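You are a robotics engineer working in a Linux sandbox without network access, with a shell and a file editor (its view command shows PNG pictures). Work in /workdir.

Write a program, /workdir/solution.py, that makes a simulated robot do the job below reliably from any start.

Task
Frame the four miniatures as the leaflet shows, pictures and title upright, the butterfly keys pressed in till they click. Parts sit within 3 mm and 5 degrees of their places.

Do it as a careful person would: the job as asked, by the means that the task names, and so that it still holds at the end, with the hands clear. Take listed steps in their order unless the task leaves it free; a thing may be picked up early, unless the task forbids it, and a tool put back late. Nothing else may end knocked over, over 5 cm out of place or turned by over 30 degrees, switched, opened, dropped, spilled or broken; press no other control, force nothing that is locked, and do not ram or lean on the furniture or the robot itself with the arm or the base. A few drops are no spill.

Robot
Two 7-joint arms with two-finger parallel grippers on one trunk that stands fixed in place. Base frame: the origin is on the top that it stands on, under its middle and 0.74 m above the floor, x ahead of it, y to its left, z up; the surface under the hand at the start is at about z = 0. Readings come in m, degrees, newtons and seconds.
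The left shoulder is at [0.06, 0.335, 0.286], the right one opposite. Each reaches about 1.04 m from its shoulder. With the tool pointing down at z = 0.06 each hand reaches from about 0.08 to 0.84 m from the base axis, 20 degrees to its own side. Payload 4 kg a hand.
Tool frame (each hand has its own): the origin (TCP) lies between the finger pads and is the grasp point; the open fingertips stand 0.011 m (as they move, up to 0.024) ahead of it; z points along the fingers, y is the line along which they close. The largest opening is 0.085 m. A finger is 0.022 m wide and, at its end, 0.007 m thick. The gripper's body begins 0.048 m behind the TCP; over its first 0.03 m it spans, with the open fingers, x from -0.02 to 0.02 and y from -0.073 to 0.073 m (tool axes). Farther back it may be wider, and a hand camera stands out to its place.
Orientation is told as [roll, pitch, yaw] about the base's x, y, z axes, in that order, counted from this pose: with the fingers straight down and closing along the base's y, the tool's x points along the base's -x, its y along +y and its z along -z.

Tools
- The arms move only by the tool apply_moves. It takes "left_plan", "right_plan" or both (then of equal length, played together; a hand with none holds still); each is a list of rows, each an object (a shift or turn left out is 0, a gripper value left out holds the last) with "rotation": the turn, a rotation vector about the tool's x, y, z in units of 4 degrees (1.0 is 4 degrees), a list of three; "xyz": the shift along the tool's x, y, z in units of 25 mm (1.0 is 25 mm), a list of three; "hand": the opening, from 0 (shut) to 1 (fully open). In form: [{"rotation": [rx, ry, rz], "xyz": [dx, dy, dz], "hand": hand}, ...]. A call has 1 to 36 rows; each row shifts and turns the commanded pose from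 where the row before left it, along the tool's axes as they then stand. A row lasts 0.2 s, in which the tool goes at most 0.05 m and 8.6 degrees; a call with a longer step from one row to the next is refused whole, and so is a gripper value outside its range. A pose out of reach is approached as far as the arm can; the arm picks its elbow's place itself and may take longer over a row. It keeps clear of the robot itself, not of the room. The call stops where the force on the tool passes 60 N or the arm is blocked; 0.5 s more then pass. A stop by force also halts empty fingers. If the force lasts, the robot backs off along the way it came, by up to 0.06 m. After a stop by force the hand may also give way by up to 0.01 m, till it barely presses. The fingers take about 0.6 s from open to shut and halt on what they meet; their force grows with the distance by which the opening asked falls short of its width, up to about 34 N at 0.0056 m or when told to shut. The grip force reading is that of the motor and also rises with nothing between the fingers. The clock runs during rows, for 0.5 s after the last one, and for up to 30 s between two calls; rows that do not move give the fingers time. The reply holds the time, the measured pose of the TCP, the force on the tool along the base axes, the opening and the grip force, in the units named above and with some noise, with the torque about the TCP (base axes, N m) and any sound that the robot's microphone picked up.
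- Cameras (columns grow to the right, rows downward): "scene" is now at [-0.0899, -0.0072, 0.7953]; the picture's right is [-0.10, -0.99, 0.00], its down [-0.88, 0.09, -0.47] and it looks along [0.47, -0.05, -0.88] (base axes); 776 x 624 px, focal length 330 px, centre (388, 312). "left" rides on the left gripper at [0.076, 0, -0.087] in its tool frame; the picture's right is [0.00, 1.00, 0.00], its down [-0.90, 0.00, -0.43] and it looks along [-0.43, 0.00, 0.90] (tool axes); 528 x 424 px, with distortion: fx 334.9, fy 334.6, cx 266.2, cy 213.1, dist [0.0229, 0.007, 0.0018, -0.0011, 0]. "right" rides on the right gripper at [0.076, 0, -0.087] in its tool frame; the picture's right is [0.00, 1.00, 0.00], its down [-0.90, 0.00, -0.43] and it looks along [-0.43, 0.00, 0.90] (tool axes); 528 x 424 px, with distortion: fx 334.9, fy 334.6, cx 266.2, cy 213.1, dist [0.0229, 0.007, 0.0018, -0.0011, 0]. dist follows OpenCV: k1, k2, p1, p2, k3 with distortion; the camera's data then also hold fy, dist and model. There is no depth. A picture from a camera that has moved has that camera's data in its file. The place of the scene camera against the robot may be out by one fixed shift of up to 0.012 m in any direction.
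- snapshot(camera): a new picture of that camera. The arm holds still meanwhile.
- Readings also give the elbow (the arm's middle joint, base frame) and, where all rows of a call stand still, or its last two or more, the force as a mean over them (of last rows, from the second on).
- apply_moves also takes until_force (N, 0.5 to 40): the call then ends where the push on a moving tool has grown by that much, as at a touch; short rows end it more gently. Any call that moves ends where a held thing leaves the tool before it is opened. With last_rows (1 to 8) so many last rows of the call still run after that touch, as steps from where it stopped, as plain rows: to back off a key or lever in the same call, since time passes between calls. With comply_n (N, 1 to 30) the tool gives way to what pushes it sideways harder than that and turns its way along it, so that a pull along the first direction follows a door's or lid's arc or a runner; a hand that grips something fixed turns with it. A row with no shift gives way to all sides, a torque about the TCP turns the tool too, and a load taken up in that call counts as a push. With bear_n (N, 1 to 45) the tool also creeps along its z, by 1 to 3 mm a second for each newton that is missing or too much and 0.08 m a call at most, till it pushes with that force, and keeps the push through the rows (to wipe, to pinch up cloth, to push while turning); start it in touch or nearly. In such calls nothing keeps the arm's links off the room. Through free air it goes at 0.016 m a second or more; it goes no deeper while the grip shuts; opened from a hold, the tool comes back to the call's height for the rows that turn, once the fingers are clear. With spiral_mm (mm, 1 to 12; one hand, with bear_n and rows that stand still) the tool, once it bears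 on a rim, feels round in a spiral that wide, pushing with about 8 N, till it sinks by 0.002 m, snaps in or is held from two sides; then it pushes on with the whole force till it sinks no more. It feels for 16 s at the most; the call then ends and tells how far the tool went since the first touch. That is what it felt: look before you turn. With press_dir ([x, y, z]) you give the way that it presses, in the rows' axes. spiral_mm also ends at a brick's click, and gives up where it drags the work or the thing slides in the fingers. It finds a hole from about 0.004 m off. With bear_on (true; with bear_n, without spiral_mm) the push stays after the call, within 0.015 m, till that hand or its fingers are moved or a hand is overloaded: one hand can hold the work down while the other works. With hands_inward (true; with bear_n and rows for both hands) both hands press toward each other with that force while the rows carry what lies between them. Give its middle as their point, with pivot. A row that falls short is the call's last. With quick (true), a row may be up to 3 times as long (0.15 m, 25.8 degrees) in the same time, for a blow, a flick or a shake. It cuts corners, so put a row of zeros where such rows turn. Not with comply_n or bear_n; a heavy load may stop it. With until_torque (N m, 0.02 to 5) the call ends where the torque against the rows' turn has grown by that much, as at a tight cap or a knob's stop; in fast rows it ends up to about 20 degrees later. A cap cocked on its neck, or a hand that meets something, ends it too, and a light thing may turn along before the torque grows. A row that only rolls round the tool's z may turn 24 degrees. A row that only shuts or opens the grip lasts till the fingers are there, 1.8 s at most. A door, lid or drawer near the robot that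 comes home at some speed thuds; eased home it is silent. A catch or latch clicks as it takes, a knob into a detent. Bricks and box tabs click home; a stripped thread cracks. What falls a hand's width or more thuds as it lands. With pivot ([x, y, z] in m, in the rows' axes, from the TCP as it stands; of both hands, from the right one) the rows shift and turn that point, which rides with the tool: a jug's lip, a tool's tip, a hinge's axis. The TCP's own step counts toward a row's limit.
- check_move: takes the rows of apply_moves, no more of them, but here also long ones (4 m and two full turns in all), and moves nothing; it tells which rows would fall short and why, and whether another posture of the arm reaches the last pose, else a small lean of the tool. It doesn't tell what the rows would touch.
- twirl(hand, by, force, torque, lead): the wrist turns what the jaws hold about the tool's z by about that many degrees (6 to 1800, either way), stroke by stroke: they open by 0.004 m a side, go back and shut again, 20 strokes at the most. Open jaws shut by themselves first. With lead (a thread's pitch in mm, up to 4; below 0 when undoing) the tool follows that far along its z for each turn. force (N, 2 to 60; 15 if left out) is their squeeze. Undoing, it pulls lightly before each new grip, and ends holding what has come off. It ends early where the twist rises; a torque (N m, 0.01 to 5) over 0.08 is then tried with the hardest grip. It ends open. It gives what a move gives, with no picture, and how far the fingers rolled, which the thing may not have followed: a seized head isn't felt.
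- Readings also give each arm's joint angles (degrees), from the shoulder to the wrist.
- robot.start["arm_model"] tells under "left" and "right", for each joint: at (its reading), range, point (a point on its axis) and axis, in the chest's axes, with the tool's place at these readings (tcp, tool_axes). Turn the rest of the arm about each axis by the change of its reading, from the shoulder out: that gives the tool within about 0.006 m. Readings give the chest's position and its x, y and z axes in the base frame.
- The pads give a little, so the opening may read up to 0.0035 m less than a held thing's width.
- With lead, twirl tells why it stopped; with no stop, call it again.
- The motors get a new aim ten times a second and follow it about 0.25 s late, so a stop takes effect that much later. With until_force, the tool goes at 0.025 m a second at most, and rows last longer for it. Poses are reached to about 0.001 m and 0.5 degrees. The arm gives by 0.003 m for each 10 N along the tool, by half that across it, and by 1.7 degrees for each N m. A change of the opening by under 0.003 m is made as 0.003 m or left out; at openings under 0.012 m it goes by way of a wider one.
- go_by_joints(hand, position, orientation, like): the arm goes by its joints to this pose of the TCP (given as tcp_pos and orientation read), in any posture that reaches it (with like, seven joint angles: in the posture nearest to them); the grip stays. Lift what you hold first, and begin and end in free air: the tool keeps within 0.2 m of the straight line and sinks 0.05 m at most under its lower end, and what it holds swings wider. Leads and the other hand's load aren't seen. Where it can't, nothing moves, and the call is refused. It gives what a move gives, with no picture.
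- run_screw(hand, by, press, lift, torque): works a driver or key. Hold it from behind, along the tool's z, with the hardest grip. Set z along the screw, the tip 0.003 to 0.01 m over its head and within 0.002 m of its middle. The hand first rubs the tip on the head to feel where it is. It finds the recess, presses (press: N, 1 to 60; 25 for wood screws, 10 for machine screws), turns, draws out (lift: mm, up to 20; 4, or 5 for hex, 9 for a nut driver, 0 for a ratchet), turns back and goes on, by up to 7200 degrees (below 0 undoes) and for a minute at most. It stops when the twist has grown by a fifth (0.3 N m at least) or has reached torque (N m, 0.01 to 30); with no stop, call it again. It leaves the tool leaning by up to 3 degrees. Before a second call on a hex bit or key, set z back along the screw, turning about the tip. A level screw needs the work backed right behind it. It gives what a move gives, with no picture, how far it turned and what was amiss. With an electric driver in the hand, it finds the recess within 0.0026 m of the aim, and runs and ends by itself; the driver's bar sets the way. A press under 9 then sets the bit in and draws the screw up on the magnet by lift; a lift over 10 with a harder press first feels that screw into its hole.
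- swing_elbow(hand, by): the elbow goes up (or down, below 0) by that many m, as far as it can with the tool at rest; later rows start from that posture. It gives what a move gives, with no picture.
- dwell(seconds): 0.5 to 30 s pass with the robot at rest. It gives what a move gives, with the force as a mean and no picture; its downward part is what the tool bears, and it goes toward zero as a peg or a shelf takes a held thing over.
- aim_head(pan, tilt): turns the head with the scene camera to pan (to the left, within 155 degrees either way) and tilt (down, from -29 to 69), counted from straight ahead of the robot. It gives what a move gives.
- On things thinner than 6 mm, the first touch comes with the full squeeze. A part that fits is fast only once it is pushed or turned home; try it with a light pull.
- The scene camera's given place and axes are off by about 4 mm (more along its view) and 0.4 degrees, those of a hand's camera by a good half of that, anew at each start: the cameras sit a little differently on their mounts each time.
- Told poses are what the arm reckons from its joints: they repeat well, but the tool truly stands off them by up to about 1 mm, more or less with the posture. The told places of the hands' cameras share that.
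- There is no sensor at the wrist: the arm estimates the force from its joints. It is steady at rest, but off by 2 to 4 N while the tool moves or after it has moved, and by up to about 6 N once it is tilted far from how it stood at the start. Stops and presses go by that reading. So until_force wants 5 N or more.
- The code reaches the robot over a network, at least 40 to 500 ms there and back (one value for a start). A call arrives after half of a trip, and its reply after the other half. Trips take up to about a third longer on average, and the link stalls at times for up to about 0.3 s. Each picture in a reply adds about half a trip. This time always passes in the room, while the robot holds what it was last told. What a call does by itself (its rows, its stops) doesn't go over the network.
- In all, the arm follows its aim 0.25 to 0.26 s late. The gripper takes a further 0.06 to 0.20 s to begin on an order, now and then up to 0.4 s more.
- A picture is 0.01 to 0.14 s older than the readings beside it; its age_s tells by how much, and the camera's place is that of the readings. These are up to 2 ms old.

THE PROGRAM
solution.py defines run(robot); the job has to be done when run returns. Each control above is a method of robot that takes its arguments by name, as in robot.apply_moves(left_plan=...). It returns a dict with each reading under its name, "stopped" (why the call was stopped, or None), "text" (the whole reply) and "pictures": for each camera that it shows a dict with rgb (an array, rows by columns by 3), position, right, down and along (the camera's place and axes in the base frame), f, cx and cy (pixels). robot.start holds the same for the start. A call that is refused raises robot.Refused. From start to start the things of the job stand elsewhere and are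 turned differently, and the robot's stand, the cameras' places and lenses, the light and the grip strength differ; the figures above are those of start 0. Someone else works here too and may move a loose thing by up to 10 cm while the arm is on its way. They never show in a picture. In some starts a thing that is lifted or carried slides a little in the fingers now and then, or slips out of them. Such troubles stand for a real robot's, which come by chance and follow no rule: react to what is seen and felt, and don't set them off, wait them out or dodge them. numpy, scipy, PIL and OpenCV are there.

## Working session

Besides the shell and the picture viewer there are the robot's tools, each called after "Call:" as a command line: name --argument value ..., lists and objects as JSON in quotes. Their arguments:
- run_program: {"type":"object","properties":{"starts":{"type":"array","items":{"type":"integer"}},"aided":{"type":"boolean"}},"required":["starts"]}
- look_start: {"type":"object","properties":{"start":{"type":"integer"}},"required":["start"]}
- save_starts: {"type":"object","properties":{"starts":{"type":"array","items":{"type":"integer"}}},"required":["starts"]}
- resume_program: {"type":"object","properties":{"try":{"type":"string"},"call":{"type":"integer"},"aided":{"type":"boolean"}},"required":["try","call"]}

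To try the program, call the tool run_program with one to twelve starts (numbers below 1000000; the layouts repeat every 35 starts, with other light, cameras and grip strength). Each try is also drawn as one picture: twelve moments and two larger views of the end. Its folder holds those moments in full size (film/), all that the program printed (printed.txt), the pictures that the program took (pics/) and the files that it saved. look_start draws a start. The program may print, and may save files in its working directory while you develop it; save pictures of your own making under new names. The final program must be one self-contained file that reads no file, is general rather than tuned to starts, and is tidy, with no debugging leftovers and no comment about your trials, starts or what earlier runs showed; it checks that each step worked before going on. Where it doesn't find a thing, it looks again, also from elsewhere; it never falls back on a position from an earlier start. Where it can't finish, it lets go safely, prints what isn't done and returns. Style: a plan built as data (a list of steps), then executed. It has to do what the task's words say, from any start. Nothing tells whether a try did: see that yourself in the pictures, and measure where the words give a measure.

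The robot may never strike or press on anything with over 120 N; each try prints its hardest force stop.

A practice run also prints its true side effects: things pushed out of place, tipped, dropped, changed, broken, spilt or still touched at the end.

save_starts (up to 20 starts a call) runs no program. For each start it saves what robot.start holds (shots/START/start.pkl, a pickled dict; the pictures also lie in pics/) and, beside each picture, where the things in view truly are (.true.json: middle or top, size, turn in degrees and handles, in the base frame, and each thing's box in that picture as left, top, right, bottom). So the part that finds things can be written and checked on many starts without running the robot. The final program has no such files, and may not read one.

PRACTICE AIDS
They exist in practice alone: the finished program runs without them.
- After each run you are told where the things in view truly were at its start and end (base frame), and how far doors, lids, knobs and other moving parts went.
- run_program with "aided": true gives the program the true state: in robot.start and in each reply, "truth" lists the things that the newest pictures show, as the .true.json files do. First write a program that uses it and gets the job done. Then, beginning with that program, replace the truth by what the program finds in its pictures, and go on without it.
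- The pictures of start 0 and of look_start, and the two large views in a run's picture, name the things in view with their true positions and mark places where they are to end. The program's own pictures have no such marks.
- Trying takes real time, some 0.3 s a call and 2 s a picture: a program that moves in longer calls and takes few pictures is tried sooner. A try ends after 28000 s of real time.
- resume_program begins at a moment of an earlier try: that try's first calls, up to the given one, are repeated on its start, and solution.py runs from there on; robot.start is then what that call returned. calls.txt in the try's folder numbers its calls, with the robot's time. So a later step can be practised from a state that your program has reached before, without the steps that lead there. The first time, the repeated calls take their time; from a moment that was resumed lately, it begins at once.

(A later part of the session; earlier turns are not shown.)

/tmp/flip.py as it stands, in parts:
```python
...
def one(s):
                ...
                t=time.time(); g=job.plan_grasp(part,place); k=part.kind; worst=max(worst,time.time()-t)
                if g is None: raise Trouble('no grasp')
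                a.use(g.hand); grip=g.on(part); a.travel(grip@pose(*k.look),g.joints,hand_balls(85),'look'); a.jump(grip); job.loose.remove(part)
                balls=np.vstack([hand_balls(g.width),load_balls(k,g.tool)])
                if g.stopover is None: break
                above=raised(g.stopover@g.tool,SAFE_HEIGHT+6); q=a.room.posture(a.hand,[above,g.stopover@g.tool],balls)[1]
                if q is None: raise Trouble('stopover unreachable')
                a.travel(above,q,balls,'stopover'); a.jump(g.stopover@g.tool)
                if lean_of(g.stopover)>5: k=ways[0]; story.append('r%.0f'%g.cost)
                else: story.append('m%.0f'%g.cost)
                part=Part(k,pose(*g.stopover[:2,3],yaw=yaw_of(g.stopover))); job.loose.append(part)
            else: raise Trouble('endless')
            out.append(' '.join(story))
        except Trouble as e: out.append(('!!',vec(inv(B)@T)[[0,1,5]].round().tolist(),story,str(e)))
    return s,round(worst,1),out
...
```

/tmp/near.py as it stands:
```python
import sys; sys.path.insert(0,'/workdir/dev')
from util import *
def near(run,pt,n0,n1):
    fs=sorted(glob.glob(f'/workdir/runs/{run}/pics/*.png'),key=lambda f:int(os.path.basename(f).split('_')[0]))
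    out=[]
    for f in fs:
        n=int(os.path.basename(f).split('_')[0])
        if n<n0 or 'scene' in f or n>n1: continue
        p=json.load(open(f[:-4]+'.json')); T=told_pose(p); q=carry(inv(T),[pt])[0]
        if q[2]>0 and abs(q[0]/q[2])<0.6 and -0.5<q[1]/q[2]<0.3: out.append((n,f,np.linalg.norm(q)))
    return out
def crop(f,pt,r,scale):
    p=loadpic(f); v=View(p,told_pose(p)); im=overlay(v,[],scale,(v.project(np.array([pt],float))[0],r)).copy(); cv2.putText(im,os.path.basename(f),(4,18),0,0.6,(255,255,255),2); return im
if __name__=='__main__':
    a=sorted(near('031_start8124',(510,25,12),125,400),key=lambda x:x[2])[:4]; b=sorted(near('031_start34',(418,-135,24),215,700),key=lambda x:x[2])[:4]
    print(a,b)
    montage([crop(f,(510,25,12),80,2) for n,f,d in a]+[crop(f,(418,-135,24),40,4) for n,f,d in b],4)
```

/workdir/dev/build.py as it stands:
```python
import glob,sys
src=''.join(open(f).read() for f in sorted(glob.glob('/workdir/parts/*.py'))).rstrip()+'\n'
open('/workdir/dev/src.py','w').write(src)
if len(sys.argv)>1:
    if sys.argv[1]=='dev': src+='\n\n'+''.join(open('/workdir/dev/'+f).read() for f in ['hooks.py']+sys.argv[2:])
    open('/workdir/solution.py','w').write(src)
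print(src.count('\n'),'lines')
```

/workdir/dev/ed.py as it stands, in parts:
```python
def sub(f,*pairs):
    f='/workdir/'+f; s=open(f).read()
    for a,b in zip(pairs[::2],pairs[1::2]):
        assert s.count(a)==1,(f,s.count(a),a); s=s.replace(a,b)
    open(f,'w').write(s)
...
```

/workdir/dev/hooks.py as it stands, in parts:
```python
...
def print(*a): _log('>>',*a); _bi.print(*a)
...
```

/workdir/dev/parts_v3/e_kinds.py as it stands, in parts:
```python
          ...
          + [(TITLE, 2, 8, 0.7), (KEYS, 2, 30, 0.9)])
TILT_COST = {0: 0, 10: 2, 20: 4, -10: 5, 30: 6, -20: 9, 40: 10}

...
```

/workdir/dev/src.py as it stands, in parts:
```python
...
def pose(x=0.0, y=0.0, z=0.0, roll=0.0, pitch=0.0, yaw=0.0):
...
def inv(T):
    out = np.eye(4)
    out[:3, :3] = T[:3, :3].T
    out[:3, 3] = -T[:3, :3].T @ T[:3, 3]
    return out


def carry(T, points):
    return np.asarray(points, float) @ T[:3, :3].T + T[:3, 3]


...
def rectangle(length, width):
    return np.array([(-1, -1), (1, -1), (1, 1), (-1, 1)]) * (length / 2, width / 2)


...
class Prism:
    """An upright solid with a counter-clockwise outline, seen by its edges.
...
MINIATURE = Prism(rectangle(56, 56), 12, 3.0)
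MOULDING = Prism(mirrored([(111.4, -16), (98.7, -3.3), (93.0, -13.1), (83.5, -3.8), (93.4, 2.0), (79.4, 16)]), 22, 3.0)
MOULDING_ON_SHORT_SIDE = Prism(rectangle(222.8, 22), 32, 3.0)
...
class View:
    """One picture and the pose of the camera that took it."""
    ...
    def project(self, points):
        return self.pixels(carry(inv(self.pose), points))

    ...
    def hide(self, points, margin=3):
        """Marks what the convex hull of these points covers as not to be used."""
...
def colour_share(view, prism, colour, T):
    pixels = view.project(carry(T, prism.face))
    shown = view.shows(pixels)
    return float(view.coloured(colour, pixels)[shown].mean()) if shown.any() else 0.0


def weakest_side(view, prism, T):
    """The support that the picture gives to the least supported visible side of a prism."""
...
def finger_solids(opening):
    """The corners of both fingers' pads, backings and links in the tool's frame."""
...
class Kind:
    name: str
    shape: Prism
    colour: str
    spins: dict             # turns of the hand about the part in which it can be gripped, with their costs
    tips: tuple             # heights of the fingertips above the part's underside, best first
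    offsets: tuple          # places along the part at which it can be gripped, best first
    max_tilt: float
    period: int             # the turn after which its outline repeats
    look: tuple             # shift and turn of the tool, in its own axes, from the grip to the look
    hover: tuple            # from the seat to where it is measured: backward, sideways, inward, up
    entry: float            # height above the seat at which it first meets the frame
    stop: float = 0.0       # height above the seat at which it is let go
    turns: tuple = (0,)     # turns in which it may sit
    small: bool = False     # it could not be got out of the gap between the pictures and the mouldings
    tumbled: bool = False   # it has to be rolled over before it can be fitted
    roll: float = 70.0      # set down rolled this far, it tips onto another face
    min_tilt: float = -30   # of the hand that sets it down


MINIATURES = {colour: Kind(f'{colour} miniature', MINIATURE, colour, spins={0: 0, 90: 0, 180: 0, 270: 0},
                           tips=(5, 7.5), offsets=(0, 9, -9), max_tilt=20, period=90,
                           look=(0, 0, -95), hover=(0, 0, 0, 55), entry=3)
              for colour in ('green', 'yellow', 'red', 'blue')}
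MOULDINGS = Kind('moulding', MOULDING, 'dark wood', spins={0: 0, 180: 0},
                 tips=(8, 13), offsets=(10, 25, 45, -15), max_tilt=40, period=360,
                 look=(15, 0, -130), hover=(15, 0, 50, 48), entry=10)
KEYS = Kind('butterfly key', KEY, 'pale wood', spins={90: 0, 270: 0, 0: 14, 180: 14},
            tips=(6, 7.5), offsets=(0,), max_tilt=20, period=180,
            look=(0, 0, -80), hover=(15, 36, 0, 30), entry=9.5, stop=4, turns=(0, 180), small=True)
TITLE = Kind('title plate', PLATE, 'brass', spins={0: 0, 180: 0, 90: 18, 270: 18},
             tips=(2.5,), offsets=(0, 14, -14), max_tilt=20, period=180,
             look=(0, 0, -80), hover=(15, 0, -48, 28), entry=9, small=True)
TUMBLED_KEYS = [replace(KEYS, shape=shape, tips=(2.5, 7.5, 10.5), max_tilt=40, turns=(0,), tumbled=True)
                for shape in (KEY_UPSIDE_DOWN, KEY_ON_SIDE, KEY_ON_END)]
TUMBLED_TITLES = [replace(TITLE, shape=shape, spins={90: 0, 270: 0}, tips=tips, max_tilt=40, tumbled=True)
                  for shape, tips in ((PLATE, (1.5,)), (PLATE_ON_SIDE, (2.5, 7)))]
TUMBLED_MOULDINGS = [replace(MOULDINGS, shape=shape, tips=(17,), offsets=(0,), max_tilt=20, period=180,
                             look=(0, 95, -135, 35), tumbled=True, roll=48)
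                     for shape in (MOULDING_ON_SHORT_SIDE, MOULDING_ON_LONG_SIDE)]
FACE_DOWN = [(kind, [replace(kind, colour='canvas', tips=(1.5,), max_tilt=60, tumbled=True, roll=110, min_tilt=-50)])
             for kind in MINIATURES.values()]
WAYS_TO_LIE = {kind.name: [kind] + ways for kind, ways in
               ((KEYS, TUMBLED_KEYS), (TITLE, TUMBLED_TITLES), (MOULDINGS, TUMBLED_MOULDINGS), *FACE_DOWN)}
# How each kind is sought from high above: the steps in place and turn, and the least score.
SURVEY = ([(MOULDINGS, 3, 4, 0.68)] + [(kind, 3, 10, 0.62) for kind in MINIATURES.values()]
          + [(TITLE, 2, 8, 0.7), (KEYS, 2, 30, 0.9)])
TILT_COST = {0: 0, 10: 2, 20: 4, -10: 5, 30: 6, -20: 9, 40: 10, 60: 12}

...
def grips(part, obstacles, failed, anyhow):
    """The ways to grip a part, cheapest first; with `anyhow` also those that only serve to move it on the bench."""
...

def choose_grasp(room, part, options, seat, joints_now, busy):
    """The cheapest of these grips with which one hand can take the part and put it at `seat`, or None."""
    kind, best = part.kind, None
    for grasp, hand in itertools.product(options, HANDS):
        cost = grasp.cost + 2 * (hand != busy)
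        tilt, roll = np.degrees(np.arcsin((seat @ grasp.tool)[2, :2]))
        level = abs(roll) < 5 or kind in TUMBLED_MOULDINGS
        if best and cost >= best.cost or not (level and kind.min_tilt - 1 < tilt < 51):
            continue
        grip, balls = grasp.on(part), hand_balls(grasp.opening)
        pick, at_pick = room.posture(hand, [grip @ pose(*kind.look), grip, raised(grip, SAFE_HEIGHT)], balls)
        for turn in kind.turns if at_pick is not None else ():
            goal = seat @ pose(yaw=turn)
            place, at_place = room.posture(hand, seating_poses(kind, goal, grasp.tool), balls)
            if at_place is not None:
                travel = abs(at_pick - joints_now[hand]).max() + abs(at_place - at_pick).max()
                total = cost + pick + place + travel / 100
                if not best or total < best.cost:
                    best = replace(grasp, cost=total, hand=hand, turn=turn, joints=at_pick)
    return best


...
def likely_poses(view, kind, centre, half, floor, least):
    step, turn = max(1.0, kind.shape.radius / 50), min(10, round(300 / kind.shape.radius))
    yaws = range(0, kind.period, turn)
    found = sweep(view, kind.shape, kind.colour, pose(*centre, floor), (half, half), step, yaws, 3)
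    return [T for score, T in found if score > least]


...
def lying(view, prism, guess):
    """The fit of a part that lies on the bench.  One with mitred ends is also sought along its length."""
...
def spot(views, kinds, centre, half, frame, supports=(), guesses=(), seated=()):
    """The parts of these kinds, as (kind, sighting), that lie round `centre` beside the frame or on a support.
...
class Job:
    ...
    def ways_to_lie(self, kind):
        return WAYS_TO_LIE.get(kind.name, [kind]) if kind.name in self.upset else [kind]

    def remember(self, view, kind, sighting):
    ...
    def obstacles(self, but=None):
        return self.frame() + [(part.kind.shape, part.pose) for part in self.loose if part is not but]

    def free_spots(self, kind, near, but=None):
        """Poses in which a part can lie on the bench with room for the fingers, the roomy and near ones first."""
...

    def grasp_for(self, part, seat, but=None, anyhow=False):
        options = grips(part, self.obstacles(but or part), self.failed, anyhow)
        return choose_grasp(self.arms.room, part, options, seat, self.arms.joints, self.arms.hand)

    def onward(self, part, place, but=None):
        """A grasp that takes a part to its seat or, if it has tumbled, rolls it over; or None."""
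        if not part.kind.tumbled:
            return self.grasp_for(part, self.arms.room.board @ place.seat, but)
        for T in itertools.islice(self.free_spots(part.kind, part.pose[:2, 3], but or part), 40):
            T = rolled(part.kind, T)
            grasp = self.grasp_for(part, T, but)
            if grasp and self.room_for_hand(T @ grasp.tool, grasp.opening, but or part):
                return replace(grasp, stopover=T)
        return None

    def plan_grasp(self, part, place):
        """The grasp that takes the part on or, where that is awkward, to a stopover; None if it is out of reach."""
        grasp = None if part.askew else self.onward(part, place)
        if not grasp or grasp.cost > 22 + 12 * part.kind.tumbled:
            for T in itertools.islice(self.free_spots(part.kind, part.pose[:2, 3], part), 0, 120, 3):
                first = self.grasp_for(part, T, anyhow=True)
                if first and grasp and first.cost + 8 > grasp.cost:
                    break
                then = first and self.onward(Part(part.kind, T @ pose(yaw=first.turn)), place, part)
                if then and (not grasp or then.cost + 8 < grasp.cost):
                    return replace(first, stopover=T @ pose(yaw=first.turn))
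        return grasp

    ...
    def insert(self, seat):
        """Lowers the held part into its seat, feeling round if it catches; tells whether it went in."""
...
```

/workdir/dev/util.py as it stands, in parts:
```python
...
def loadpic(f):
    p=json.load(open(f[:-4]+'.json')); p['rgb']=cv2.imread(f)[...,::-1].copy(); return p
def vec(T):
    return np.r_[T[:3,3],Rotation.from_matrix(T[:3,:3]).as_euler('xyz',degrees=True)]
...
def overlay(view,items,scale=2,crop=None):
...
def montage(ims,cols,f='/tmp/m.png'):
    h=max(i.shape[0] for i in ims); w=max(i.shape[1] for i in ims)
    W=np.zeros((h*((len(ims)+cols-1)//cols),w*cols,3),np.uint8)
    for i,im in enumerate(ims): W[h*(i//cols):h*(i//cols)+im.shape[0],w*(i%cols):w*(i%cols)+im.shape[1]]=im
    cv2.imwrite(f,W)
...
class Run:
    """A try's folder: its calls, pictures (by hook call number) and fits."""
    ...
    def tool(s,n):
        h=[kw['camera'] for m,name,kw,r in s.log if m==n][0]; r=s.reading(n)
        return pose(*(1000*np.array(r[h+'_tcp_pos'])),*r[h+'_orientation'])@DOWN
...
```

```bash
cd /workdir && cat > /tmp/e1.py <<'E'
import sys; sys.path.insert(0,'/tmp'); sys.path.insert(0,'/workdir/dev')
from near import *
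R=Run('032_start226')
out=[]
for n,nm,kw,r in R.log:
    if nm=='snapshot' and n>190:
        t=[t for t in r.get('truth',[]) if 'blue' in t['name']]
        if t: print(n,kw['camera'],t[0]['centre'],t[0]['yaw'],t[0]['tilt'],os.path.basename(R.file[n]))
E
python3 /tmp/e1.py | head -30; grep -v "  fit" runs/032_start226/log.txt | sed -n 150,215p | cut -c1-230
```

```text
195 left [0.218, 0.642, 0.028] 5.0 90 231_left.png
197 left [0.218, 0.642, 0.028] 5.0 90 233_left.png
199 scene [0.218, 0.642, 0.028] 5.0 90 236_scene.png
201 left [0.218, 0.642, 0.028] 5.0 90 238_left.png
204 right [0.218, 0.642, 0.028] 5.0 90 241_right.png
207 left [0.218, 0.642, 0.028] 5.0 90 244_left.png
209 left [0.218, 0.642, 0.028] 5.0 90 246_left.png
211 left [0.218, 0.642, 0.028] 5.0 90 248_left.png
213 left [0.218, 0.642, 0.028] 5.0 90 250_left.png
215 left [0.218, 0.642, 0.028] 5.0 90 252_left.png
217 left [0.218, 0.642, 0.028] 5.0 90 254_left.png
219 left [0.218, 0.642, 0.028] 5.0 90 257_left.png
221 left [0.218, 0.642, 0.028] 5.0 90 259_left.png
223 left [0.218, 0.642, 0.028] 5.0 90 261_left.png
225 left [0.218, 0.642, 0.028] 5.0 90 263_left.png
227 left [0.218, 0.642, 0.028] 5.0 90 265_left.png
229 left [0.218, 0.642, 0.028] 5.0 90 267_left.png
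231 left [0.218, 0.642, 0.028] 5.0 90 269_left.png
233 left [0.218, 0.642, 0.028] 5.0 90 271_left.png
235 left [0.218, 0.642, 0.028] 5.0 90 274_left.png
237 left [0.218, 0.642, 0.028] 5.0 90 276_left.png
239 left [0.218, 0.642, 0.028] 5.0 90 278_left.png
241 left [0.218, 0.642, 0.028] 5.0 90 280_left.png
243 left [0.218, 0.642, 0.028] 5.0 90 282_left.png
245 left [0.218, 0.642, 0.028] 5.0 90 284_left.png
247 left [0.218, 0.642, 0.028] 5.0 90 286_left.png
249 left [0.218, 0.642, 0.028] 5.0 90 288_left.png
251 left [0.218, 0.642, 0.028] 5.0 90 291_left.png
253 left [0.218, 0.642, 0.028] 5.0 90 293_left.png
255 left [0.218, 0.642, 0.028] 5.0 90 295_left.png
144 go_by r  t 394.5 [564.1, -244.0, 419.8] [44.4, 32.3, 179.6] F [3.5, 0.3, 1.0] w 85.1 0.1 [19, 29, -33, 74, 64, 102, -63]  
145 go_by r  t 397.6 [618.4, 71.9, 343.7] [36.8, 49.8, -134.0] F [1.9, 0.3, -0.7] w 85.1 0.0 [34, 34, -32, 86, 87, 60, -76]  
146 go_by r  t 402.1 [408.1, 417.2, 68.8] [0.1, 60.1, -112.3] F [1.7, 3.1, -0.3] w 85.1 0.0 [42, 71, -41, 81, 156, 30, -120]  
147 apply r  t 403.5 [438.2, 493.7, 46.8] [0.0, 60.0, -112.3] F [-0.2, 3.2, -1.9] w 69.2 0.0 [51, 78, -33, 57, 144, 16, -113]  
148 apply r {'until_force': 8.0} t 406.3 [438.9, 493.4, 20.8] [0.0, 60.1, -112.3] F [1.2, 0.3, 1.7] w 69.2 0.0 [51, 81, -35, 56, 149, 17, -115]  
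149 apply r  t 408.2 [438.8, 493.4, 20.8] [0.0, 60.1, -112.3] F [1.5, 0.3, 1.8] w 56.0 40.0 [51, 81, -35, 56, 149, 17, -115]  
150 apply r  t 410.1 [437.9, 493.2, 81.6] [0.0, 60.0, -112.3] F [2.1, 3.5, -1.0] w 56.0 39.6 [52, 73, -30, 59, 138, 14, -112]  
151 go_by_joints REFUSED it found no way there; nothing moved
152 go_by_joints REFUSED it found no way there; nothing moved
153 go_by_joints REFUSED it found no way there; nothing moved
154 go_by_joints REFUSED it found no way there; nothing moved
>> upset: there is no free way for the arm
155 go_by r  t 419.1 [454.5, 422.7, 141.6] [3.7, 39.9, -103.3] F [1.9, 2.5, -1.9] w 56.0 39.5 [51, 62, -24, 52, 22, 30, 5]  
156 go_by r  t 424.7 [440.2, 484.7, 81.3] [0.0, 59.9, -90.2] F [1.7, 0.9, 0.9] w 56.0 39.4 [47, 75, -23, 50, -61, 19, 98]  
157 apply r  t 425.8 [441.0, 484.6, 51.6] [-0.2, 60.0, -90.1] F [1.3, 2.0, -1.2] w 56.0 39.9 [46, 79, -26, 48, -61, 19, 102]  
158 apply r {'until_force': 6} t 429.2 [440.2, 485.7, 21.0] [-0.3, 60.1, -90.3] F [2.7, 0.2, 2.6] w 56.0 39.6 [46, 83, -28, 46, -61, 18, 105] stopped in row 13 (right hand): touch 
159 apply r  t 430.6 [440.1, 485.7, 20.8] [-0.3, 60.0, -90.3] F [2.6, 0.3, 1.8] w 60.8 0.0 [46, 83, -28, 46, -61, 17, 105]  
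160 apply r  t 432.0 [439.6, 455.6, 38.4] [-0.3, 60.1, -90.3] F [1.9, 1.0, 0.1] w 60.8 0.0 [40, 80, -36, 56, -62, 13, 113]  
>> laid blue miniature MINIATURE True [439.93, 510.72, 0.0, 0.0, 0.0, 180.0] False
161 apply r  t 433.5 [440.1, 455.4, 76.4] [-0.3, 60.1, -90.3] F [0.8, 2.2, 0.7] w 60.8 0.0 [41, 75, -32, 57, -61, 14, 107]  
162 go_by r  t 438.9 [588.6, 188.0, 479.9] [-12.1, 54.4, -119.6] F [1.7, 1.6, -0.8] w 60.8 0.0 [17, 35, -30, 55, -20, 50, 38]  
163 go_by r  t 442.4 [545.4, -579.6, 356.9] [-13.4, 15.0, 164.9] F [1.8, 2.5, 0.1] w 60.8 0.2 [-38, 25, -1, 68, -18, 78, 26]  
164 go_by r  t 444.9 [193.1, -696.2, 370.2] [-0.3, 0.2, 110.0] F [1.9, 1.4, 1.2] w 60.8 0.0 [-68, 10, 3, 84, -1, 86, 1]  
165 go_by l  t 450.9 [407.1, 492.5, 151.7] [-27.1, 36.5, -98.8] F [1.0, 2.9, 0.5] w 85.1 0.0 [22, 41, 30, 103, 22, 64, -99]  
166 go_by l  t 453.5 [439.6, 411.1, 68.4] [0.1, 59.8, -89.7] F [0.7, 3.5, 1.5] w 85.1 0.1 [56, 65, 46, 112, 20, 43, -130]  
167 snapshot left
168 apply l  t 455.5 [439.5, 411.5, 72.3] [0.1, 59.7, -89.7] F [0.3, 2.9, -0.3] w 85.1 0.1 [56, 64, 46, 112, 20, 43, -129]  
169 go_by l  t 458.1 [403.0, 492.8, 154.6] [-27.1, 36.2, -99.0] F [1.7, -1.3, -0.8] w 85.1 0.0 [24, 40, 32, 104, 21, 64, -97]  
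170 go_by l  t 464.0 [193.4, 696.6, 370.0] [0.0, 0.0, -110.1] F [2.3, 0.4, 0.2] w 85.1 0.1 [-67, 10, 4, 83, -1, 86, 1]  
171 snapshot scene
172 go_by l  t 465.9 [193.6, 696.5, 369.7] [0.0, -0.1, -110.1] F [2.4, 0.5, 0.3] w 85.1 0.0 [-67, 10, 4, 83, -1, 86, 1]  
173 snapshot left
174 go_by l  t 467.6 [193.6, 696.5, 369.7] [0.0, -0.1, -110.1] F [2.3, 0.5, 0.3] w 85.1 0.0 [-67, 10, 4, 83, -1, 86, 1]  
175 apply r  t 469.2 [193.8, -696.2, 370.3] [0.2, 0.2, 110.0] F [2.0, 1.6, 0.3] w 85.1 0.1 [-68, 10, 3, 84, 0, 86, 0]  
176 go_by r  t 470.2 [193.8, -696.2, 370.3] [0.2, 0.2, 110.0] F [2.0, 1.8, 0.5] w 85.1 0.1 [-68, 10, 3, 84, 0, 86, 0]  
177 snapshot right
178 go_by r  t 471.9 [193.8, -696.2, 370.3] [0.2, 0.2, 110.0] F [2.0, 1.9, 0.2] w 85.1 0.1 [-68, 10, 3, 84, 0, 86, 0]  
179 go_by l  t 475.5 [417.8, 535.5, 137.5] [0.0, 9.9, -179.9] F [-0.8, 2.0, 1.8] w 85.1 0.1 [-63, 28, -40, 115, 22, 36, 11]  
180 snapshot left
181 apply l  t 477.1 [417.1, 485.6, 138.4] [-0.1, 9.9, -179.8] F [0.7, 2.4, 1.0] w 85.1 0.0 [-58, 25, -40, 120, 23, 34, 3]  
182 snapshot left
183 go_by l  t 481.3 [440.2, 512.2, 119.4] [0.2, 0.0, -179.6] F [-0.2, 0.4, 1.2] w 85.1 0.0 [-51, 34, -37, 106, 27, 48, 0]  
184 snapshot left
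185 go_by l  t 488.6 [393.1, 437.4, 221.2] [-34.8, 29.2, -121.6] F [0.5, 1.3, 0.1] w 85.1 0.0 [37, 31, 37, 106, 23, 71, -81]  
186 go_by l  t 492.1 [440.2, 412.8, 68.2] [-0.5, 59.8, -90.3] F [-0.1, 0.9, 2.7] w 85.1 0.2 [55, 64, 44, 112, 22, 43, -131]  
187 apply l  t 493.6 [440.0, 495.7, 46.9] [0.1, 60.1, -90.0] F [0.4, -1.9, 1.7] w 69.2 0.0 [48, 69, 49, 117, 25, 28, -131]  
188 apply l {'until_force': 8.0} t 496.4 [440.0, 494.9, 20.4] [0.1, 60.1, -90.0] F [1.2, -0.7, 2.9] w 69.2 0.0 [47, 73, 46, 116, 26, 27, -135]  
189 apply l  t 498.0 [440.0, 494.9, 20.7] [0.1, 60.1, -90.1] F [0.9, -0.5, 2.9] w 56.0 39.6 [47, 73, 46, 116, 26, 27, -135]  
190 apply l  t 499.8 [439.9, 494.9, 81.4] [0.2, 60.0, -90.0] F [2.2, 0.5, 0.2] w 56.0 40.0 [49, 64, 50, 118, 28, 30, -130]  
191 go_by l  t 503.1 [373.8, 510.3, 146.6] [-53.4, 25.6, -148.7] F [0.6, 0.1, 0.8] w 56.0 39.7 [32, 43, 30, 120, 43, 53, -86]  
192 go_by l  t 506.4 [374.7, 525.5, 118.8] [-39.5, 1.3, -179.0] F [0.4, 0.5, 1.6] w 0.0 27.6 [8, 29, 10, 131, 65, 39, -59] stopped (left hand): the held thing left the tool; the commanded pose is now the measured one 
>> upset: the blue miniature slipped out of the fingers
193 apply l  t 508.2 [374.6, 525.5, 118.8] [-39.5, 1.3, -178.9] F [0.3, 0.5, 1.7] w 85.1 0.2 [8, 29, 10, 131, 65, 39, -59]  
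194 go_by l  t 512.0 [348.7, 487.5, 137.6] [-0.1, 10.1, -90.1] F [0.5, 1.6, -1.8] w 85.1 0.0 [-56, 23, -46, 125, 39, 44, -108]  
195 snapshot left
196 apply l  t 513.7 [398.4, 487.3, 137.6] [-0.3, 10.0, -90.2] F [-1.5, 0.4, 1.0] w 85.1 0.1 [-50, 28, -45, 117, 41, 49, -110]  
197 snapshot left
198 go_by l  t 522.1 [193.3, 696.7, 369.7] [-0.3, 0.1, -109.9] F [0.5, -2.1, 0.1] w 85.1 0.1 [-71, 10, -1, 83, 0, 86, 0]  
199 snapshot scene
200 go_by l  t 524.0 [193.4, 696.7, 369.4] [-0.3, 0.0, -109.9] F [0.5, -2.1, 0.1] w 85.1 0.1 [-71, 10, -1, 83, 0, 86, 0]  
201 snapshot left
202 go_by l  t 525.6 [193.4, 696.7, 369.4] [-0.3, 0.0, -109.9] F [0.6, -2.0, 0.0] w 85.1 0.1 [-71, 10, -1, 83, 0, 86, 0]  
203 go_by r  t 526.7 [193.8, -696.2, 370.3] [0.2, 0.2, 110.0] F [2.1, 1.9, 0.1] w 85.1 0.1 [-68, 10, 3, 84, 0, 86, 0]  
204 snapshot right
205 go_by r  t 528.4 [193.8, -696.2, 370.3] [0.2, 0.2, 110.0] F [1.9, 2.0, 0.0] w 85.1 0.1 [-68, 10, 3, 84, 0, 86, 0]  
206 go_by l  t 532.1 [351.3, 534.9, 137.2] [-0.2, 9.9, -179.9] F [0.3, 2.7, 0.0] w 85.1 0.1 [-78, 24, -48, 124, 23, 33, 15]  
```

```bash
cd /workdir && cat > /tmp/e2.py <<'E'
import sys; sys.path.insert(0,'/tmp'); sys.path.insert(0,'/workdir/dev')
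from near import *
pt=(218,642,28)
a=sorted(near('032_start226',pt,230,900),key=lambda x:x[2])[:8]
print(a)
montage([crop(f,pt,80,2) for n,f,d in a],4)
E
python3 /tmp/e2.py
```

```text
[(278, '/workdir/runs/032_start226/pics/278_left.png', np.float64(227.28380936617552)), (276, '/workdir/runs/032_start226/pics/276_left.png', np.float64(228.74986338793727)), (252, '/workdir/runs/032_start226/pics/252_left.png', np.float64(239.80260632445174)), (254, '/workdir/runs/032_start226/pics/254_left.png', np.float64(254.18200172317478)), (238, '/workdir/runs/032_start226/pics/238_left.png', np.float64(445.91131405246944))]
```

View /tmp/m.png

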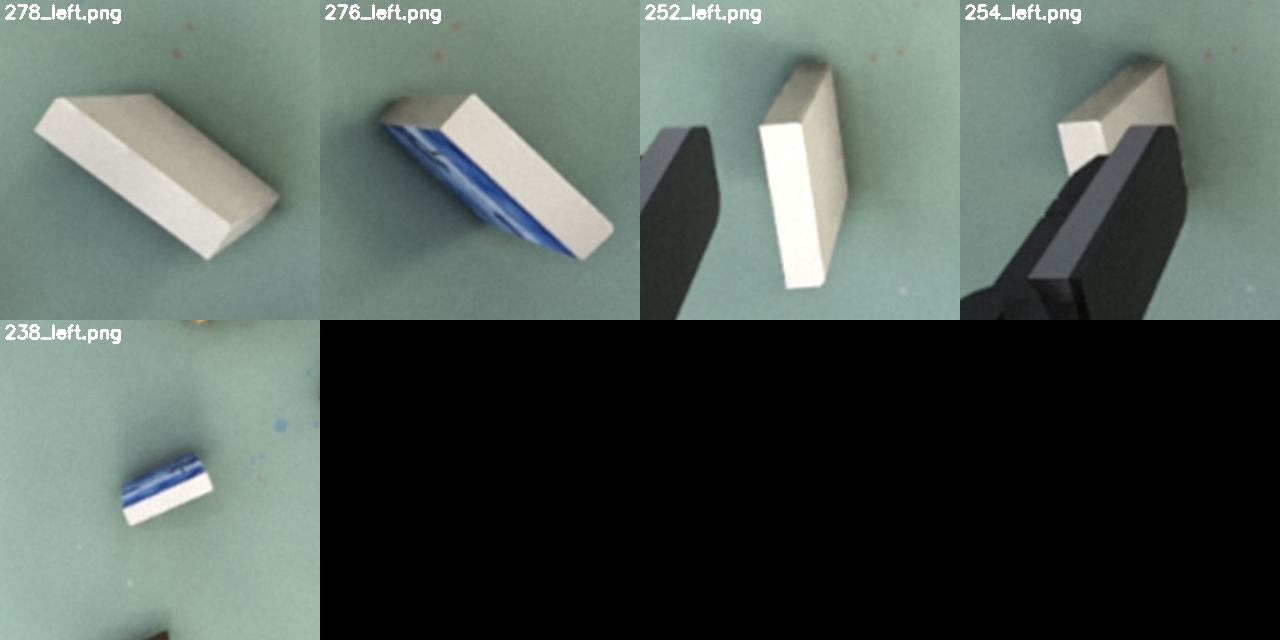

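```bash
cd /workdir && cat dev/ed.py && cat > /tmp/ed1.py <<'E'
import sys; sys.path.insert(0,'/workdir/dev')
from ed import *
sub('parts/b_shapes.py',"MOULDING = Prism(mirrored","MINIATURE_ON_EDGE = Prism(rectangle(56, 12), 56, 2.0, foot_weight=0.6)\nMOULDING = Prism(mirrored")
sub('parts/e_kinds.py',
"""    roll: float = 70.0      # set down rolled this far, it tips onto another face
    min_tilt: float = -30   # of the hand that sets it down
""","""    roll: float = 70.0      # set down rolled this far, it tips onto another face
    min_tilt: float = -30   # of the hand that sets it down
""",
"""FACE_DOWN = [(kind, [replace(kind, colour='canvas', tips=(1.5,), max_tilt=60, tumbled=True, roll=110, min_tilt=-50)])
             for kind in MINIATURES.values()]
WAYS_TO_LIE = {kind.name: [kind] + ways for kind, ways in
               ((KEYS, TUMBLED_KEYS), (TITLE, TUMBLED_TITLES), (MOULDINGS, TUMBLED_MOULDINGS), *FACE_DOWN)}
""","""TUMBLED_MINIATURES = [replace(kind, colour='canvas', spins={90: 0, 270: 0}, offsets=(0,), max_tilt=40, tumbled=True,
                              **way)
                      for kind in MINIATURES.values()
                      for way in ({'tips': (2.5,), 'roll': 87, 'min_tilt': -47},
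                                  {'tips': (16,), 'roll': 50, 'shape': MINIATURE_ON_EDGE, 'period': 180})]
KINDS = [*MINIATURES.values(), MOULDINGS, KEYS, TITLE,
         *TUMBLED_MINIATURES, *TUMBLED_MOULDINGS, *TUMBLED_KEYS, *TUMBLED_TITLES]
""",
", 40: 10, 60: 12}",", 40: 10}",
"def choose_grasp(room, part, options, seat, joints_now, busy):","def choose_grasp(room, part, options, joints_now, busy, seat):",
"""        tilt, roll = np.degrees(np.arcsin((seat @ grasp.tool)[2, :2]))
        level = abs(roll) < 5 or kind in TUMBLED_MOULDINGS
""","""        x_rise, y_rise, z_rise, _ = (seat @ grasp.tool)[2]
        tilt = math.degrees(math.atan2(x_rise, -z_rise))
        level = abs(y_rise) < 0.09 or kind in TUMBLED_MOULDINGS
""")
sub('parts/h_job.py',
"""        return WAYS_TO_LIE.get(kind.name, [kind]) if kind.name in self.upset else [kind]
""","""        return [way for way in KINDS if way.name == kind.name] if kind.name in self.upset else [kind]
""",
"""    def grasp_for(self, part, seat, but=None, anyhow=False):
        options = grips(part, self.obstacles(but or part), self.failed, anyhow)
        return choose_grasp(self.arms.room, part, options, seat, self.arms.joints, self.arms.hand)
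""","""    def grasps(self, part, but=None, anyhow=False):
        \"\"\"A function that gives the best grasp with which to put this part in some pose, or None.\"\"\"
        options = grips(part, self.obstacles(but or part), self.failed, anyhow)
        return functools.partial(choose_grasp, self.arms.room, part, options, self.arms.joints, self.arms.hand)
""",
"""        if not part.kind.tumbled:
            return self.grasp_for(part, self.arms.room.board @ place.seat, but)
""","""        grasp_for = self.grasps(part, but)
        if not part.kind.tumbled:
            return grasp_for(self.arms.room.board @ place.seat)
""",
"grasp = self.grasp_for(part, T, but)","grasp = grasp_for(T)",
"""            for T in itertools.islice(self.free_spots(part.kind, part.pose[:2, 3], part), 0, 120, 3):
                first = self.grasp_for(part, T, anyhow=True)
""","""            grasp_for = self.grasps(part, anyhow=True)
            for T in itertools.islice(self.free_spots(part.kind, part.pose[:2, 3], part), 0, 120, 3):
                first = grasp_for(T)
""")
E
python3 /tmp/ed1.py; grep -n "WAYS_TO_LIE\|grasp_for\|choose_grasp" -r parts dev/*.py /tmp/*.py | grep -v "dev/src.py\|final_v\|/tmp/ed"
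```

```text
def sub(f,*pairs):
    f='/workdir/'+f; s=open(f).read()
    for a,b in zip(pairs[::2],pairs[1::2]):
        assert s.count(a)==1,(f,s.count(a),a); s=s.replace(a,b)
    open(f,'w').write(s)
def cut(f,a,b,new):
    f='/workdir/'+f; s=open(f).read(); assert s.count(a)==1,(f,a,s.count(a)); i=s.index(a); j=s.index(b,i+1) if b else len(s)
    open(f,'w').write(s[:i]+new+s[j:])
parts/e_kinds.py:156:def choose_grasp(room, part, options, joints_now, busy, seat):
parts/h_job.py:237:        return functools.partial(choose_grasp, self.arms.room, part, options, self.arms.joints, self.arms.hand)
parts/h_job.py:241:        grasp_for = self.grasps(part, but)
parts/h_job.py:243:            return grasp_for(self.arms.room.board @ place.seat)
parts/h_job.py:246:            grasp = grasp_for(T)
parts/h_job.py:255:            grasp_for = self.grasps(part, anyhow=True)
parts/h_job.py:257:                first = grasp_for(T)
dev/smoke.py:8:    Z.spot([v,v],Z.WAYS_TO_LIE.get(kind.name,[kind]),r['expected'][:2,3],30,[],[(Z.BOARD,Z.pose(345,-70))])
dev/smoke.py:25:    for k in Z.WAYS_TO_LIE[place.kind.name][1:]:
dev/x_flip.py:6:        part.kind=WAYS_TO_LIE[kind.name][1]
dev/x_lean.py:7:            g=choose_grasp(arms.room,part,opts,T,arms.joints,arms.hand)
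dev/x_roll.py:5:    part.kind=replace(WAYS_TO_LIE[kind.name][1],shape=kind.shape)
/tmp/canvas2.py:3:k=WAYS_TO_LIE['blue miniature']
/tmp/flip.py:20:        ways=WAYS_TO_LIE[place.kind.name]; part.pose=T; part.kind=ways[1]; story=[]; a=job.arms
/tmp/phantom.py:32:            for way,s in spot(vs,WAYS_TO_LIE[kind.name],centre,100,frame,frame,seated=seated):
/tmp/r126.py:9:        R=rolled(p.kind,T); g=job.grasp_for(p,R)
/tmp/side.py:16:    out=spot([v],WAYS_TO_LIE['moulding'],np.array(c),125,frame); S.distinct=od
/tmp/t4.py:21:            g=choose_grasp(room,p,seat,obst,{h:parked(h)[1] for h in HANDS},'left')
/tmp/tumble.py:21:        ways=WAYS_TO_LIE[place.kind.name]; part.pose=T; part.kind=rng.choice(ways[1:]); n+=1; story=[]; a=job.arms; rolls=0
/tmp/tumble2.py:19:        ways=WAYS_TO_LIE[place.kind.name]; part.pose=T; part.kind=rng.choice(ways[1:]); story=[]; a=job.arms; rolls=0
```

```bash
cd /workdir && cat dev/fuzz.py; cat dev/smoke.py
```

```text
"""Planner only: walks through the whole job on the true layouts, with one part moved."""
import sys; sys.path.insert(0,'/workdir/dev')
from util import *
import random
FIXED={9:((345,-70,-90),(-3,306,-6)),11:((345,-270,-90),(-24,315,2)),24:((345,-270,-90),(18,312,-6))}
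def layout(s):
    T=truth(s); b=[t for t in T if 'frame back' in t['name']]; l=[t for t in T if 'leaflet' in t['name']]
    if b:
        B=pose(b[0]['centre'][0]*1000,b[0]['centre'][1]*1000,15,yaw=b[0]['yaw']); L=pose(l[0]['centre'][0]*1000,l[0]['centre'][1]*1000,yaw=l[0]['yaw'])@pose(0,-84)
    else:
        (x,y,a),(u,v,w)=FIXED[s]; B=pose(x,y,15,yaw=a); L=raised(B,-15)@pose(u,v,yaw=w)@pose(0,-84)
    parts=[Part(kind_of(t),tpose(t)@np.eye(4),pinned=('pinned' in t['name']) if 'mould' in t['name'] else None) for t in T if kind_of(t)]
    for p in parts: p.pose[2,3]=0
    if s==20: parts.append(Part(KEYS,pose(167,-402,yaw=-2)))
    return B,L,parts
class FakeArms:
    def __init__(s,room):
        s.room=room; s.joints={h:room.parked[h][1] for h in HANDS}; s.at={h:room.parked[h][0] for h in HANDS}; s.hand=None; room.mind(s.joints); s.log=[]; s.trail=[]; s.skirts=[]
    def use(s,h):
        if h!=s.hand and s.hand: s.travel(*s.room.parked[s.hand],hand_balls(85),'park')
        if h!=s.hand: s.trail=[]
        s.hand=h
    def jump(s,T):
        qs=[q for q in (joints_for(s.hand,T,w) for w in range(-60,81,5)) if q is not None]
        if not qs: raise Trouble('straight move out of reach')
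        s.joints[s.hand]=min(qs,key=lambda q:abs(q-s.joints[s.hand]).sum()); s.at[s.hand]=T
    def travel(s,goal,joints,balls,what,small=False):
        if joints is None: joints=s.room.posture(s.hand,[goal],balls)[1]
        if joints is None: raise Trouble('out of reach: '+what)
        T=s.at[s.hand]; miss=SAFE_HEIGHT+6-(moved_balls(T,balls)@(0,0,1,-1)).min()
        if miss>3: s.jump(raised(T,miss))
        t=time.time()
        for lift,skirt in [(0,True)]*small+[(l,False) for l in (0,30,120,240)]:
            r=s.room.route(s.hand,(s.at[s.hand],s.joints[s.hand]),(goal,joints),balls,lift,[s.room.parked[s.hand],*s.trail[-8:]] if lift else (),skirt)
            if r: break
        s.log.append((len(r or []),time.time()-t)); s.trail+=r or []
        if small: s.skirts.append(len(r) if skirt else 0)
        if not r:
            s.bad=(s.hand,s.at[s.hand],s.joints[s.hand],goal,joints,balls); raise Trouble('no way: '+what)
        s.at[s.hand],s.joints[s.hand]=goal,joints
def make(B,L,parts):
    job=Job.__new__(Job); job.arms=FakeArms(Room(B,L)); job.filled=[]; job.failed=[]; job.struck_off=[]; job.loose=list(parts); return job
def do(job,place,part=None,notes=None):
    a=job.arms
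    for _ in range(4):
        part=part or job.select(place); g=job.plan_grasp(part,place); k=part.kind
        if g is None: raise Trouble('no grasp')
        a.use(g.hand); grip=g.on(part)
        a.travel(grip@pose(*k.look),g.joints,hand_balls(85),'look'); a.jump(grip); job.loose.remove(part)
        balls=np.vstack([hand_balls(g.width),load_balls(k,g.tool)])
        if notes is not None and (g.stopover is not None or g.cost>25): notes.append(f'{place.name}:{g.hand[0]}{g.cost:.0f}'+'*'*(g.stopover is not None))
        if g.stopover is None: break
        above=raised(g.stopover@g.tool,SAFE_HEIGHT+6); q=a.room.posture(a.hand,[above,g.stopover@g.tool],balls)[1]
        if q is None: raise Trouble('stopover unreachable')
        a.travel(above,q,balls,'stopover',k.small); a.jump(g.stopover@g.tool); part=Part(k,g.stopover,part.pinned); job.loose.append(part)
    else: raise Trouble('endless stopovers')
    seat=a.room.board@place.seat@pose(yaw=g.turn); poses=seating_poses(k,seat,g.tool); hover=poses[0]
    a.travel(hover,a.room.posture(a.hand,poses,hand_balls(g.opening))[1],balls,'hover',k.small); a.jump(seat@g.tool); a.jump(seat@g.tool@pose(*k.look))
    job.filled.append(place)
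def free(B,L,parts,part,T):
    rim=carry(T,part.kind.shape.points); b=carry(inv(B),rim)
    if b[:,1].max()>430 or b[:,1].min()<-400: return False
    obs=[(JIG_BASE,raised(B,-15)),(Prism(rectangle(420,193),1,50),L@pose(0,84)),(Prism(rectangle(100,220),1,50),B@pose(-555,20)),(Prism(rectangle(150,210),1,50),B@pose(555,10))]+[(p.kind.shape,p.pose) for p in parts if p is not part]
    if any(o.depth(carry(inv(P),rim)).max()>-3 for o,P in obs): return False
    if any(part.kind.shape.depth(carry(inv(T),carry(P,o.points))).max()>-3 for o,P in obs[4:]): return False
    return all(np.linalg.norm(rim[:,:2]-c,axis=1).min()>60 for c in((0,0),(60,330),(60,-330)))
if __name__=='__main__':
    mode=sys.argv[1]; starts=[int(x) for x in sys.argv[2:]] or range(32)
    for s in starts:
        B,L,parts=layout(s); t=time.time()
        if mode=='whole':
            job=make(B,L,parts); notes=[]
            for place in PLACES:
                if not job.candidates(place): job.filled.append(place); continue
                try: do(job,place,notes=notes)
                except Trouble as e: notes.append(f'!!{place.name}: {e}'); job.filled.append(place)
            lg=np.array(job.arms.log); print(s,'legs',np.bincount(lg[:,0].astype(int)),'route %.1fs'%lg[:,1].max(),'%.0fs'%(time.time()-t),'skirt',job.arms.skirts,notes,flush=True)
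        else:
            rng=random.Random(s); n=0; bad=[]
            for i in range(len(parts)):
                for rep in range(3):
                    B,L,parts=layout(s); part=parts[i]
                    for _ in range(30):
                        r,a=rng.uniform(50,100),rng.uniform(0,360); T=pose(r*math.cos(math.radians(a)),r*math.sin(math.radians(a)))@part.pose@pose(yaw=rng.uniform(-40,40))
                        if free(B,L,parts,part,T): break
                    else: continue
                    part.pose=T; place=rng.choice([p for p in PLACES if p.kind is part.kind and part.pinned in(None,p.pinned)])
                    job=make(B,L,parts); job.filled=PLACES[:PLACES.index(place)]; n+=1
                    for f in job.filled:
                        c=[p for p in job.candidates(f) if p is not part]
                        if c: job.loose.remove(c[0])
                    try: do(job,place,part)
                    except Trouble as e: bad.append((part.kind.name,vec(T)[[0,1,5]].round().tolist(),'board',vec(inv(B)@T)[[0,1]].round().tolist(),str(e)))
            print(s,n,'%.0fs'%(time.time()-t),bad,flush=True)
import sys; sys.path.insert(0,'/workdir'); sys.path.insert(0,'/workdir/dev')
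import pickle,numpy as np, solution as Z, util
rows=pickle.load(open('/tmp/held.pkl','rb'))
if hasattr(Z,'_LOG'): Z._LOG.append((1,'x',{},{}))
for name,kind in(('MOULDING',Z.MOULDINGS),('PLATE',Z.TITLE),('KEY',Z.KEYS),('MINIATURE',Z.MINIATURES['red'])):
    r=[r for r in rows if r['name']==name][0]
    v=Z.View(util.loadpic(r['file']),r['cam']); Z.held_pose(v,kind,r['expected'],r['tool'])
    Z.spot([v,v],Z.WAYS_TO_LIE.get(kind.name,[kind]),r['expected'][:2,3],30,[],[(Z.BOARD,Z.pose(345,-70))])
if hasattr(Z,'_LOG'): pickle.dumps(Z._SEEN); print(len(Z._SEEN),{f['who'] for f in Z._SEEN}); print(Z._TXT[0])
# undefined names
import ast,builtins,symtable
src=open('/workdir/solution.py').read()
def walk(t):
    for s in t.get_symbols():
        if s.is_global() and s.is_referenced() and not hasattr(Z,s.get_name()) and not hasattr(builtins,s.get_name()): print('UNDEFINED',s.get_name(),t.get_name())
    for c in t.get_children(): walk(c)
walk(symtable.symtable(src,'s','exec'))
# the planner for tumbled parts
job=Z.Job.__new__(Z.Job); B=Z.pose(345,-70,15,yaw=-90)
room=Z.Room(B,Z.pose(600,-70,yaw=-90)); PJ={h:room.parked[h][1] for h in Z.HANDS}; room.mind(PJ)
job.arms=type('A',(),dict(room=room,joints=PJ,hand=None))()
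job.filled=Z.PLACES[:8]; job.failed=[]; job.struck_off=[]
import time
for place in (Z.CORNERS[0],Z.NAMEPLATE):
    for k in Z.WAYS_TO_LIE[place.kind.name][1:]:
        for T in (Z.pose(190,-126,yaw=75),Z.pose(420,200,yaw=10)):
            p=Z.Part(k,T); job.loose=[p]; t=time.time(); g=job.plan_grasp(p,place)
            print(k.name,k.shape.height,g.hand,'cost %.0f'%g.cost,util.vec(g.stopover).round(),'%.1fs'%(time.time()-t))
job.filled=Z.PLACES[:4]
others=[Z.Part(Z.MOULDINGS,Z.pose(x,y,yaw=a)) for x,y,a in((391,207,25),(346,-422,22),(335,305,0))]+[Z.Part(Z.TITLE,Z.pose(397,-289,yaw=-115))]+[Z.Part(Z.KEYS,Z.pose(x,y)) for x,y in((322,99),(244,95),(117,179),(403,111))]
for k in Z.TUMBLED_MOULDINGS:
    for T in (Z.pose(616,-432,yaw=-132),Z.pose(616,-432,yaw=48),Z.pose(345,-70,27,yaw=30)):
        p=Z.Part(k,T); job.loose=others+[p]; t=time.time()
        try:
            g=job.plan_grasp(p,Z.BOTTOM)
            print(k.name,k.shape.height,g.hand,'cost %.0f'%g.cost,util.vec(g.stopover).round(),'%.1fs'%(time.time()-t),'bench %.1f'%Z.hand_overlap(g.stopover@g.tool,g.width,g.width+5,[]),(Z.moved_balls(g.stopover@g.tool,Z.hand_balls(g.width+5))@(0,0,1,-1)).round()[:8])
        except Z.Trouble as e: print(e,'%.1fs'%(time.time()-t))
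```

```bash
cd /workdir && sed -i "s/Z.WAYS_TO_LIE.get(kind.name,\[kind\])/[w for w in Z.KINDS if w.name==kind.name]/; s/Z.WAYS_TO_LIE\[place.kind.name\]\[1:\]/[w for w in Z.KINDS if w.name==place.kind.name][1:]/" dev/smoke.py && cat >> dev/util.py <<'E'
WAYS_TO_LIE={k.name:[w for w in S.KINDS if w.name==k.name] for k in S.KINDS}
E
python3 dev/build.py && cat > /tmp/e3.py <<'E'
import sys; sys.path.insert(0,'/tmp'); sys.path.insert(0,'/workdir/dev')
from near import *
R=Run('032_start226'); ways=WAYS_TO_LIE['blue miniature']
inv_={os.path.basename(f):n for n,f in R.file.items()}
f0=[f for f in R.fits if dict((n,kw) for n,nm,kw,r in R.log)[f['n']].get('camera')=='left' and f['n']>40][0]
cam=inv(R.tool(f0['n']))@f0['cam']
ims=[]
for name in ('276_left.png','278_left.png','252_left.png','254_left.png'):
    n=inv_[name]; T=R.tool(n); v=View(loadpic(R.file[n]),T@cam)
    for c in finger_solids(85): v.hide(carry(T,c))
    t=time.time(); out=spot([v],ways,np.array([230,620.]),100,[])
    print(name,[(ways.index(k),vec(s.pose).round(1).tolist(),round(s.support,2),round(s.seen,2),round(colour_share(v,k.shape,k.colour,s.pose),2),round(weakest_side(v,k.shape,s.pose),2)) for k,s in out],time.time()-t)
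    k=ways[2]
    c=[lying(v,k.shape,T) for T in likely_poses(v,k,np.array([230,620.]),100,0,0.3)]
    print('   ',[(vec(s.pose).round(1).tolist(),round(s.support,2),round(s.seen,2),round(colour_share(v,k.shape,k.colour,s.pose),2),round(weakest_side(v,k.shape,s.pose),2)) for s in c])
    ims.append(overlay(v,[(k.shape,s.pose,(0,0,255)) for s in c],2,(v.project(np.array([[218,642,28.]]))[0],80)))
montage(ims,4)
E
python3 /tmp/e3.py
```

```text
1817 lines
276_left.png [(2, [217.7, 641.9, 0.0, -0.0, 0.0, 5.1], np.float64(0.9), np.float64(1.0), 1.0, np.float64(0.88))] 0.7214343547821045
    [([217.7, 641.9, 0.0, -0.0, 0.0, 5.1], np.float64(0.9), np.float64(1.0), 1.0, np.float64(0.88)), ([304.9, 720.4, -0.0, 0.0, 0.0, 7.9], np.float64(0.33), np.float64(1.0), 0.31, np.float64(0.0)), ([256.7, 645.8, 0.0, 0.0, 0.0, 6.3], np.float64(0.22), np.float64(1.0), 0.47, np.float64(0.0))]
278_left.png [(2, [216.9, 641.6, -0.0, 0.0, -0.0, 5.1], np.float64(0.76), np.float64(1.0), 1.0, np.float64(0.75))] 0.6990635395050049
    [([216.9, 641.6, -0.0, 0.0, -0.0, 5.1], np.float64(0.76), np.float64(1.0), 1.0, np.float64(0.75)), ([213.6, 624.9, -0.0, 0.0, -0.0, 5.1], np.float64(0.31), np.float64(1.0), 0.91, np.float64(0.0))]
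252_left.png [(2, [217.5, 641.4, 0.0, 0.0, 0.0, 5.2], np.float64(0.83), np.float64(1.0), 1.0, np.float64(0.83))] 0.7146949768066406
    [([217.5, 641.4, 0.0, 0.0, 0.0, 5.2], np.float64(0.83), np.float64(1.0), 1.0, np.float64(0.83)), ([251.3, 633.0, -0.0, -0.0, -0.0, 5.1], np.float64(0.26), np.float64(1.0), 0.7, np.float64(0.0)), ([257.2, 645.2, 0.0, 0.0, 0.0, 5.7], np.float64(0.21), np.float64(1.0), 0.43, np.float64(0.0))]
254_left.png [] 0.6390578746795654
    [([247.1, 637.3, -0.0, 0.0, -0.0, 128.9], np.float64(0.35), np.float64(0.78), 0.71, np.float64(0.0)), ([167.6, 517.0, -0.0, 0.0, 0.0, 7.9], np.float64(0.41), np.float64(1.0), 0.0, np.float64(0.0))]
```

View /tmp/m.png

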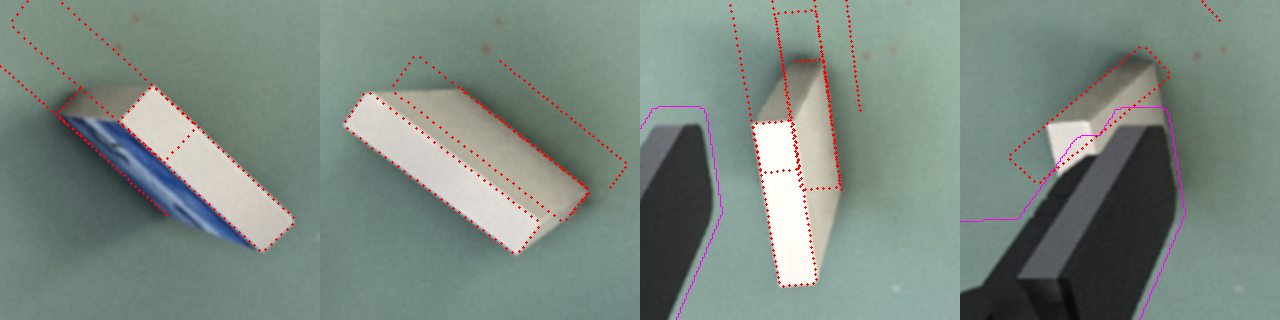

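```bash
cd /workdir && sed -i "s/if lean_of(g.stopover)>5: k=ways\[0\]; story/if lean_of(g.stopover)>5: k=ways[(ways.index(k)+1)%3]; story/" /tmp/flip.py && time timeout 500 python3 /tmp/flip.py 0 1 2 3 4 5 6 7 11 16 21 22
```

```text
0 0.5 ['r20 r11', 'r21 r12', 'r26 r20', 'r20 r16']
1 2.9 ['r21 r13', 'r21 r14', ('!!', [46.0, 191.0, 94.0], [], 'no grasp'), 'r25 r12']
2 0.7 ['r22 r11', 'r21 r12', 'm14 r19 r13', 'r20 r13']
3 0.4 ['r21 r14', 'r23 r13', 'r21 r8', 'r20 r10']
4 0.6 ['r23 r11', 'r20 r22', 'r21 r16', 'r20 r10']
5 0.5 ['m14 r24 r11', 'r21 r12', 'r20 r6', 'r20 r9']
6 0.5 ['r20 r11', 'r20 r12', 'r19 r9', 'r23 r16']
7 0.5 ['r20 r16', 'r22 r11', 'r22 r16', 'r22 r11']
11 0.7 ['m14 r17 r16', 'r20 r6', 'm7 r19 r7', 'r19 r12']
16 0.6 ['r21 r15', 'r21 r9', 'r23 r9', 'r19 r9']
21 1.3 ['m11 r18 m22 r17', 'r20 m23 r17', 'r19 r10', 'm13 r19 r15']
22 0.6 ['r22 r13', 'm10 r18 r11', 'm8 r19 r13']
real	0m27.135s
user	0m46.695s
sys	0m0.167s
```

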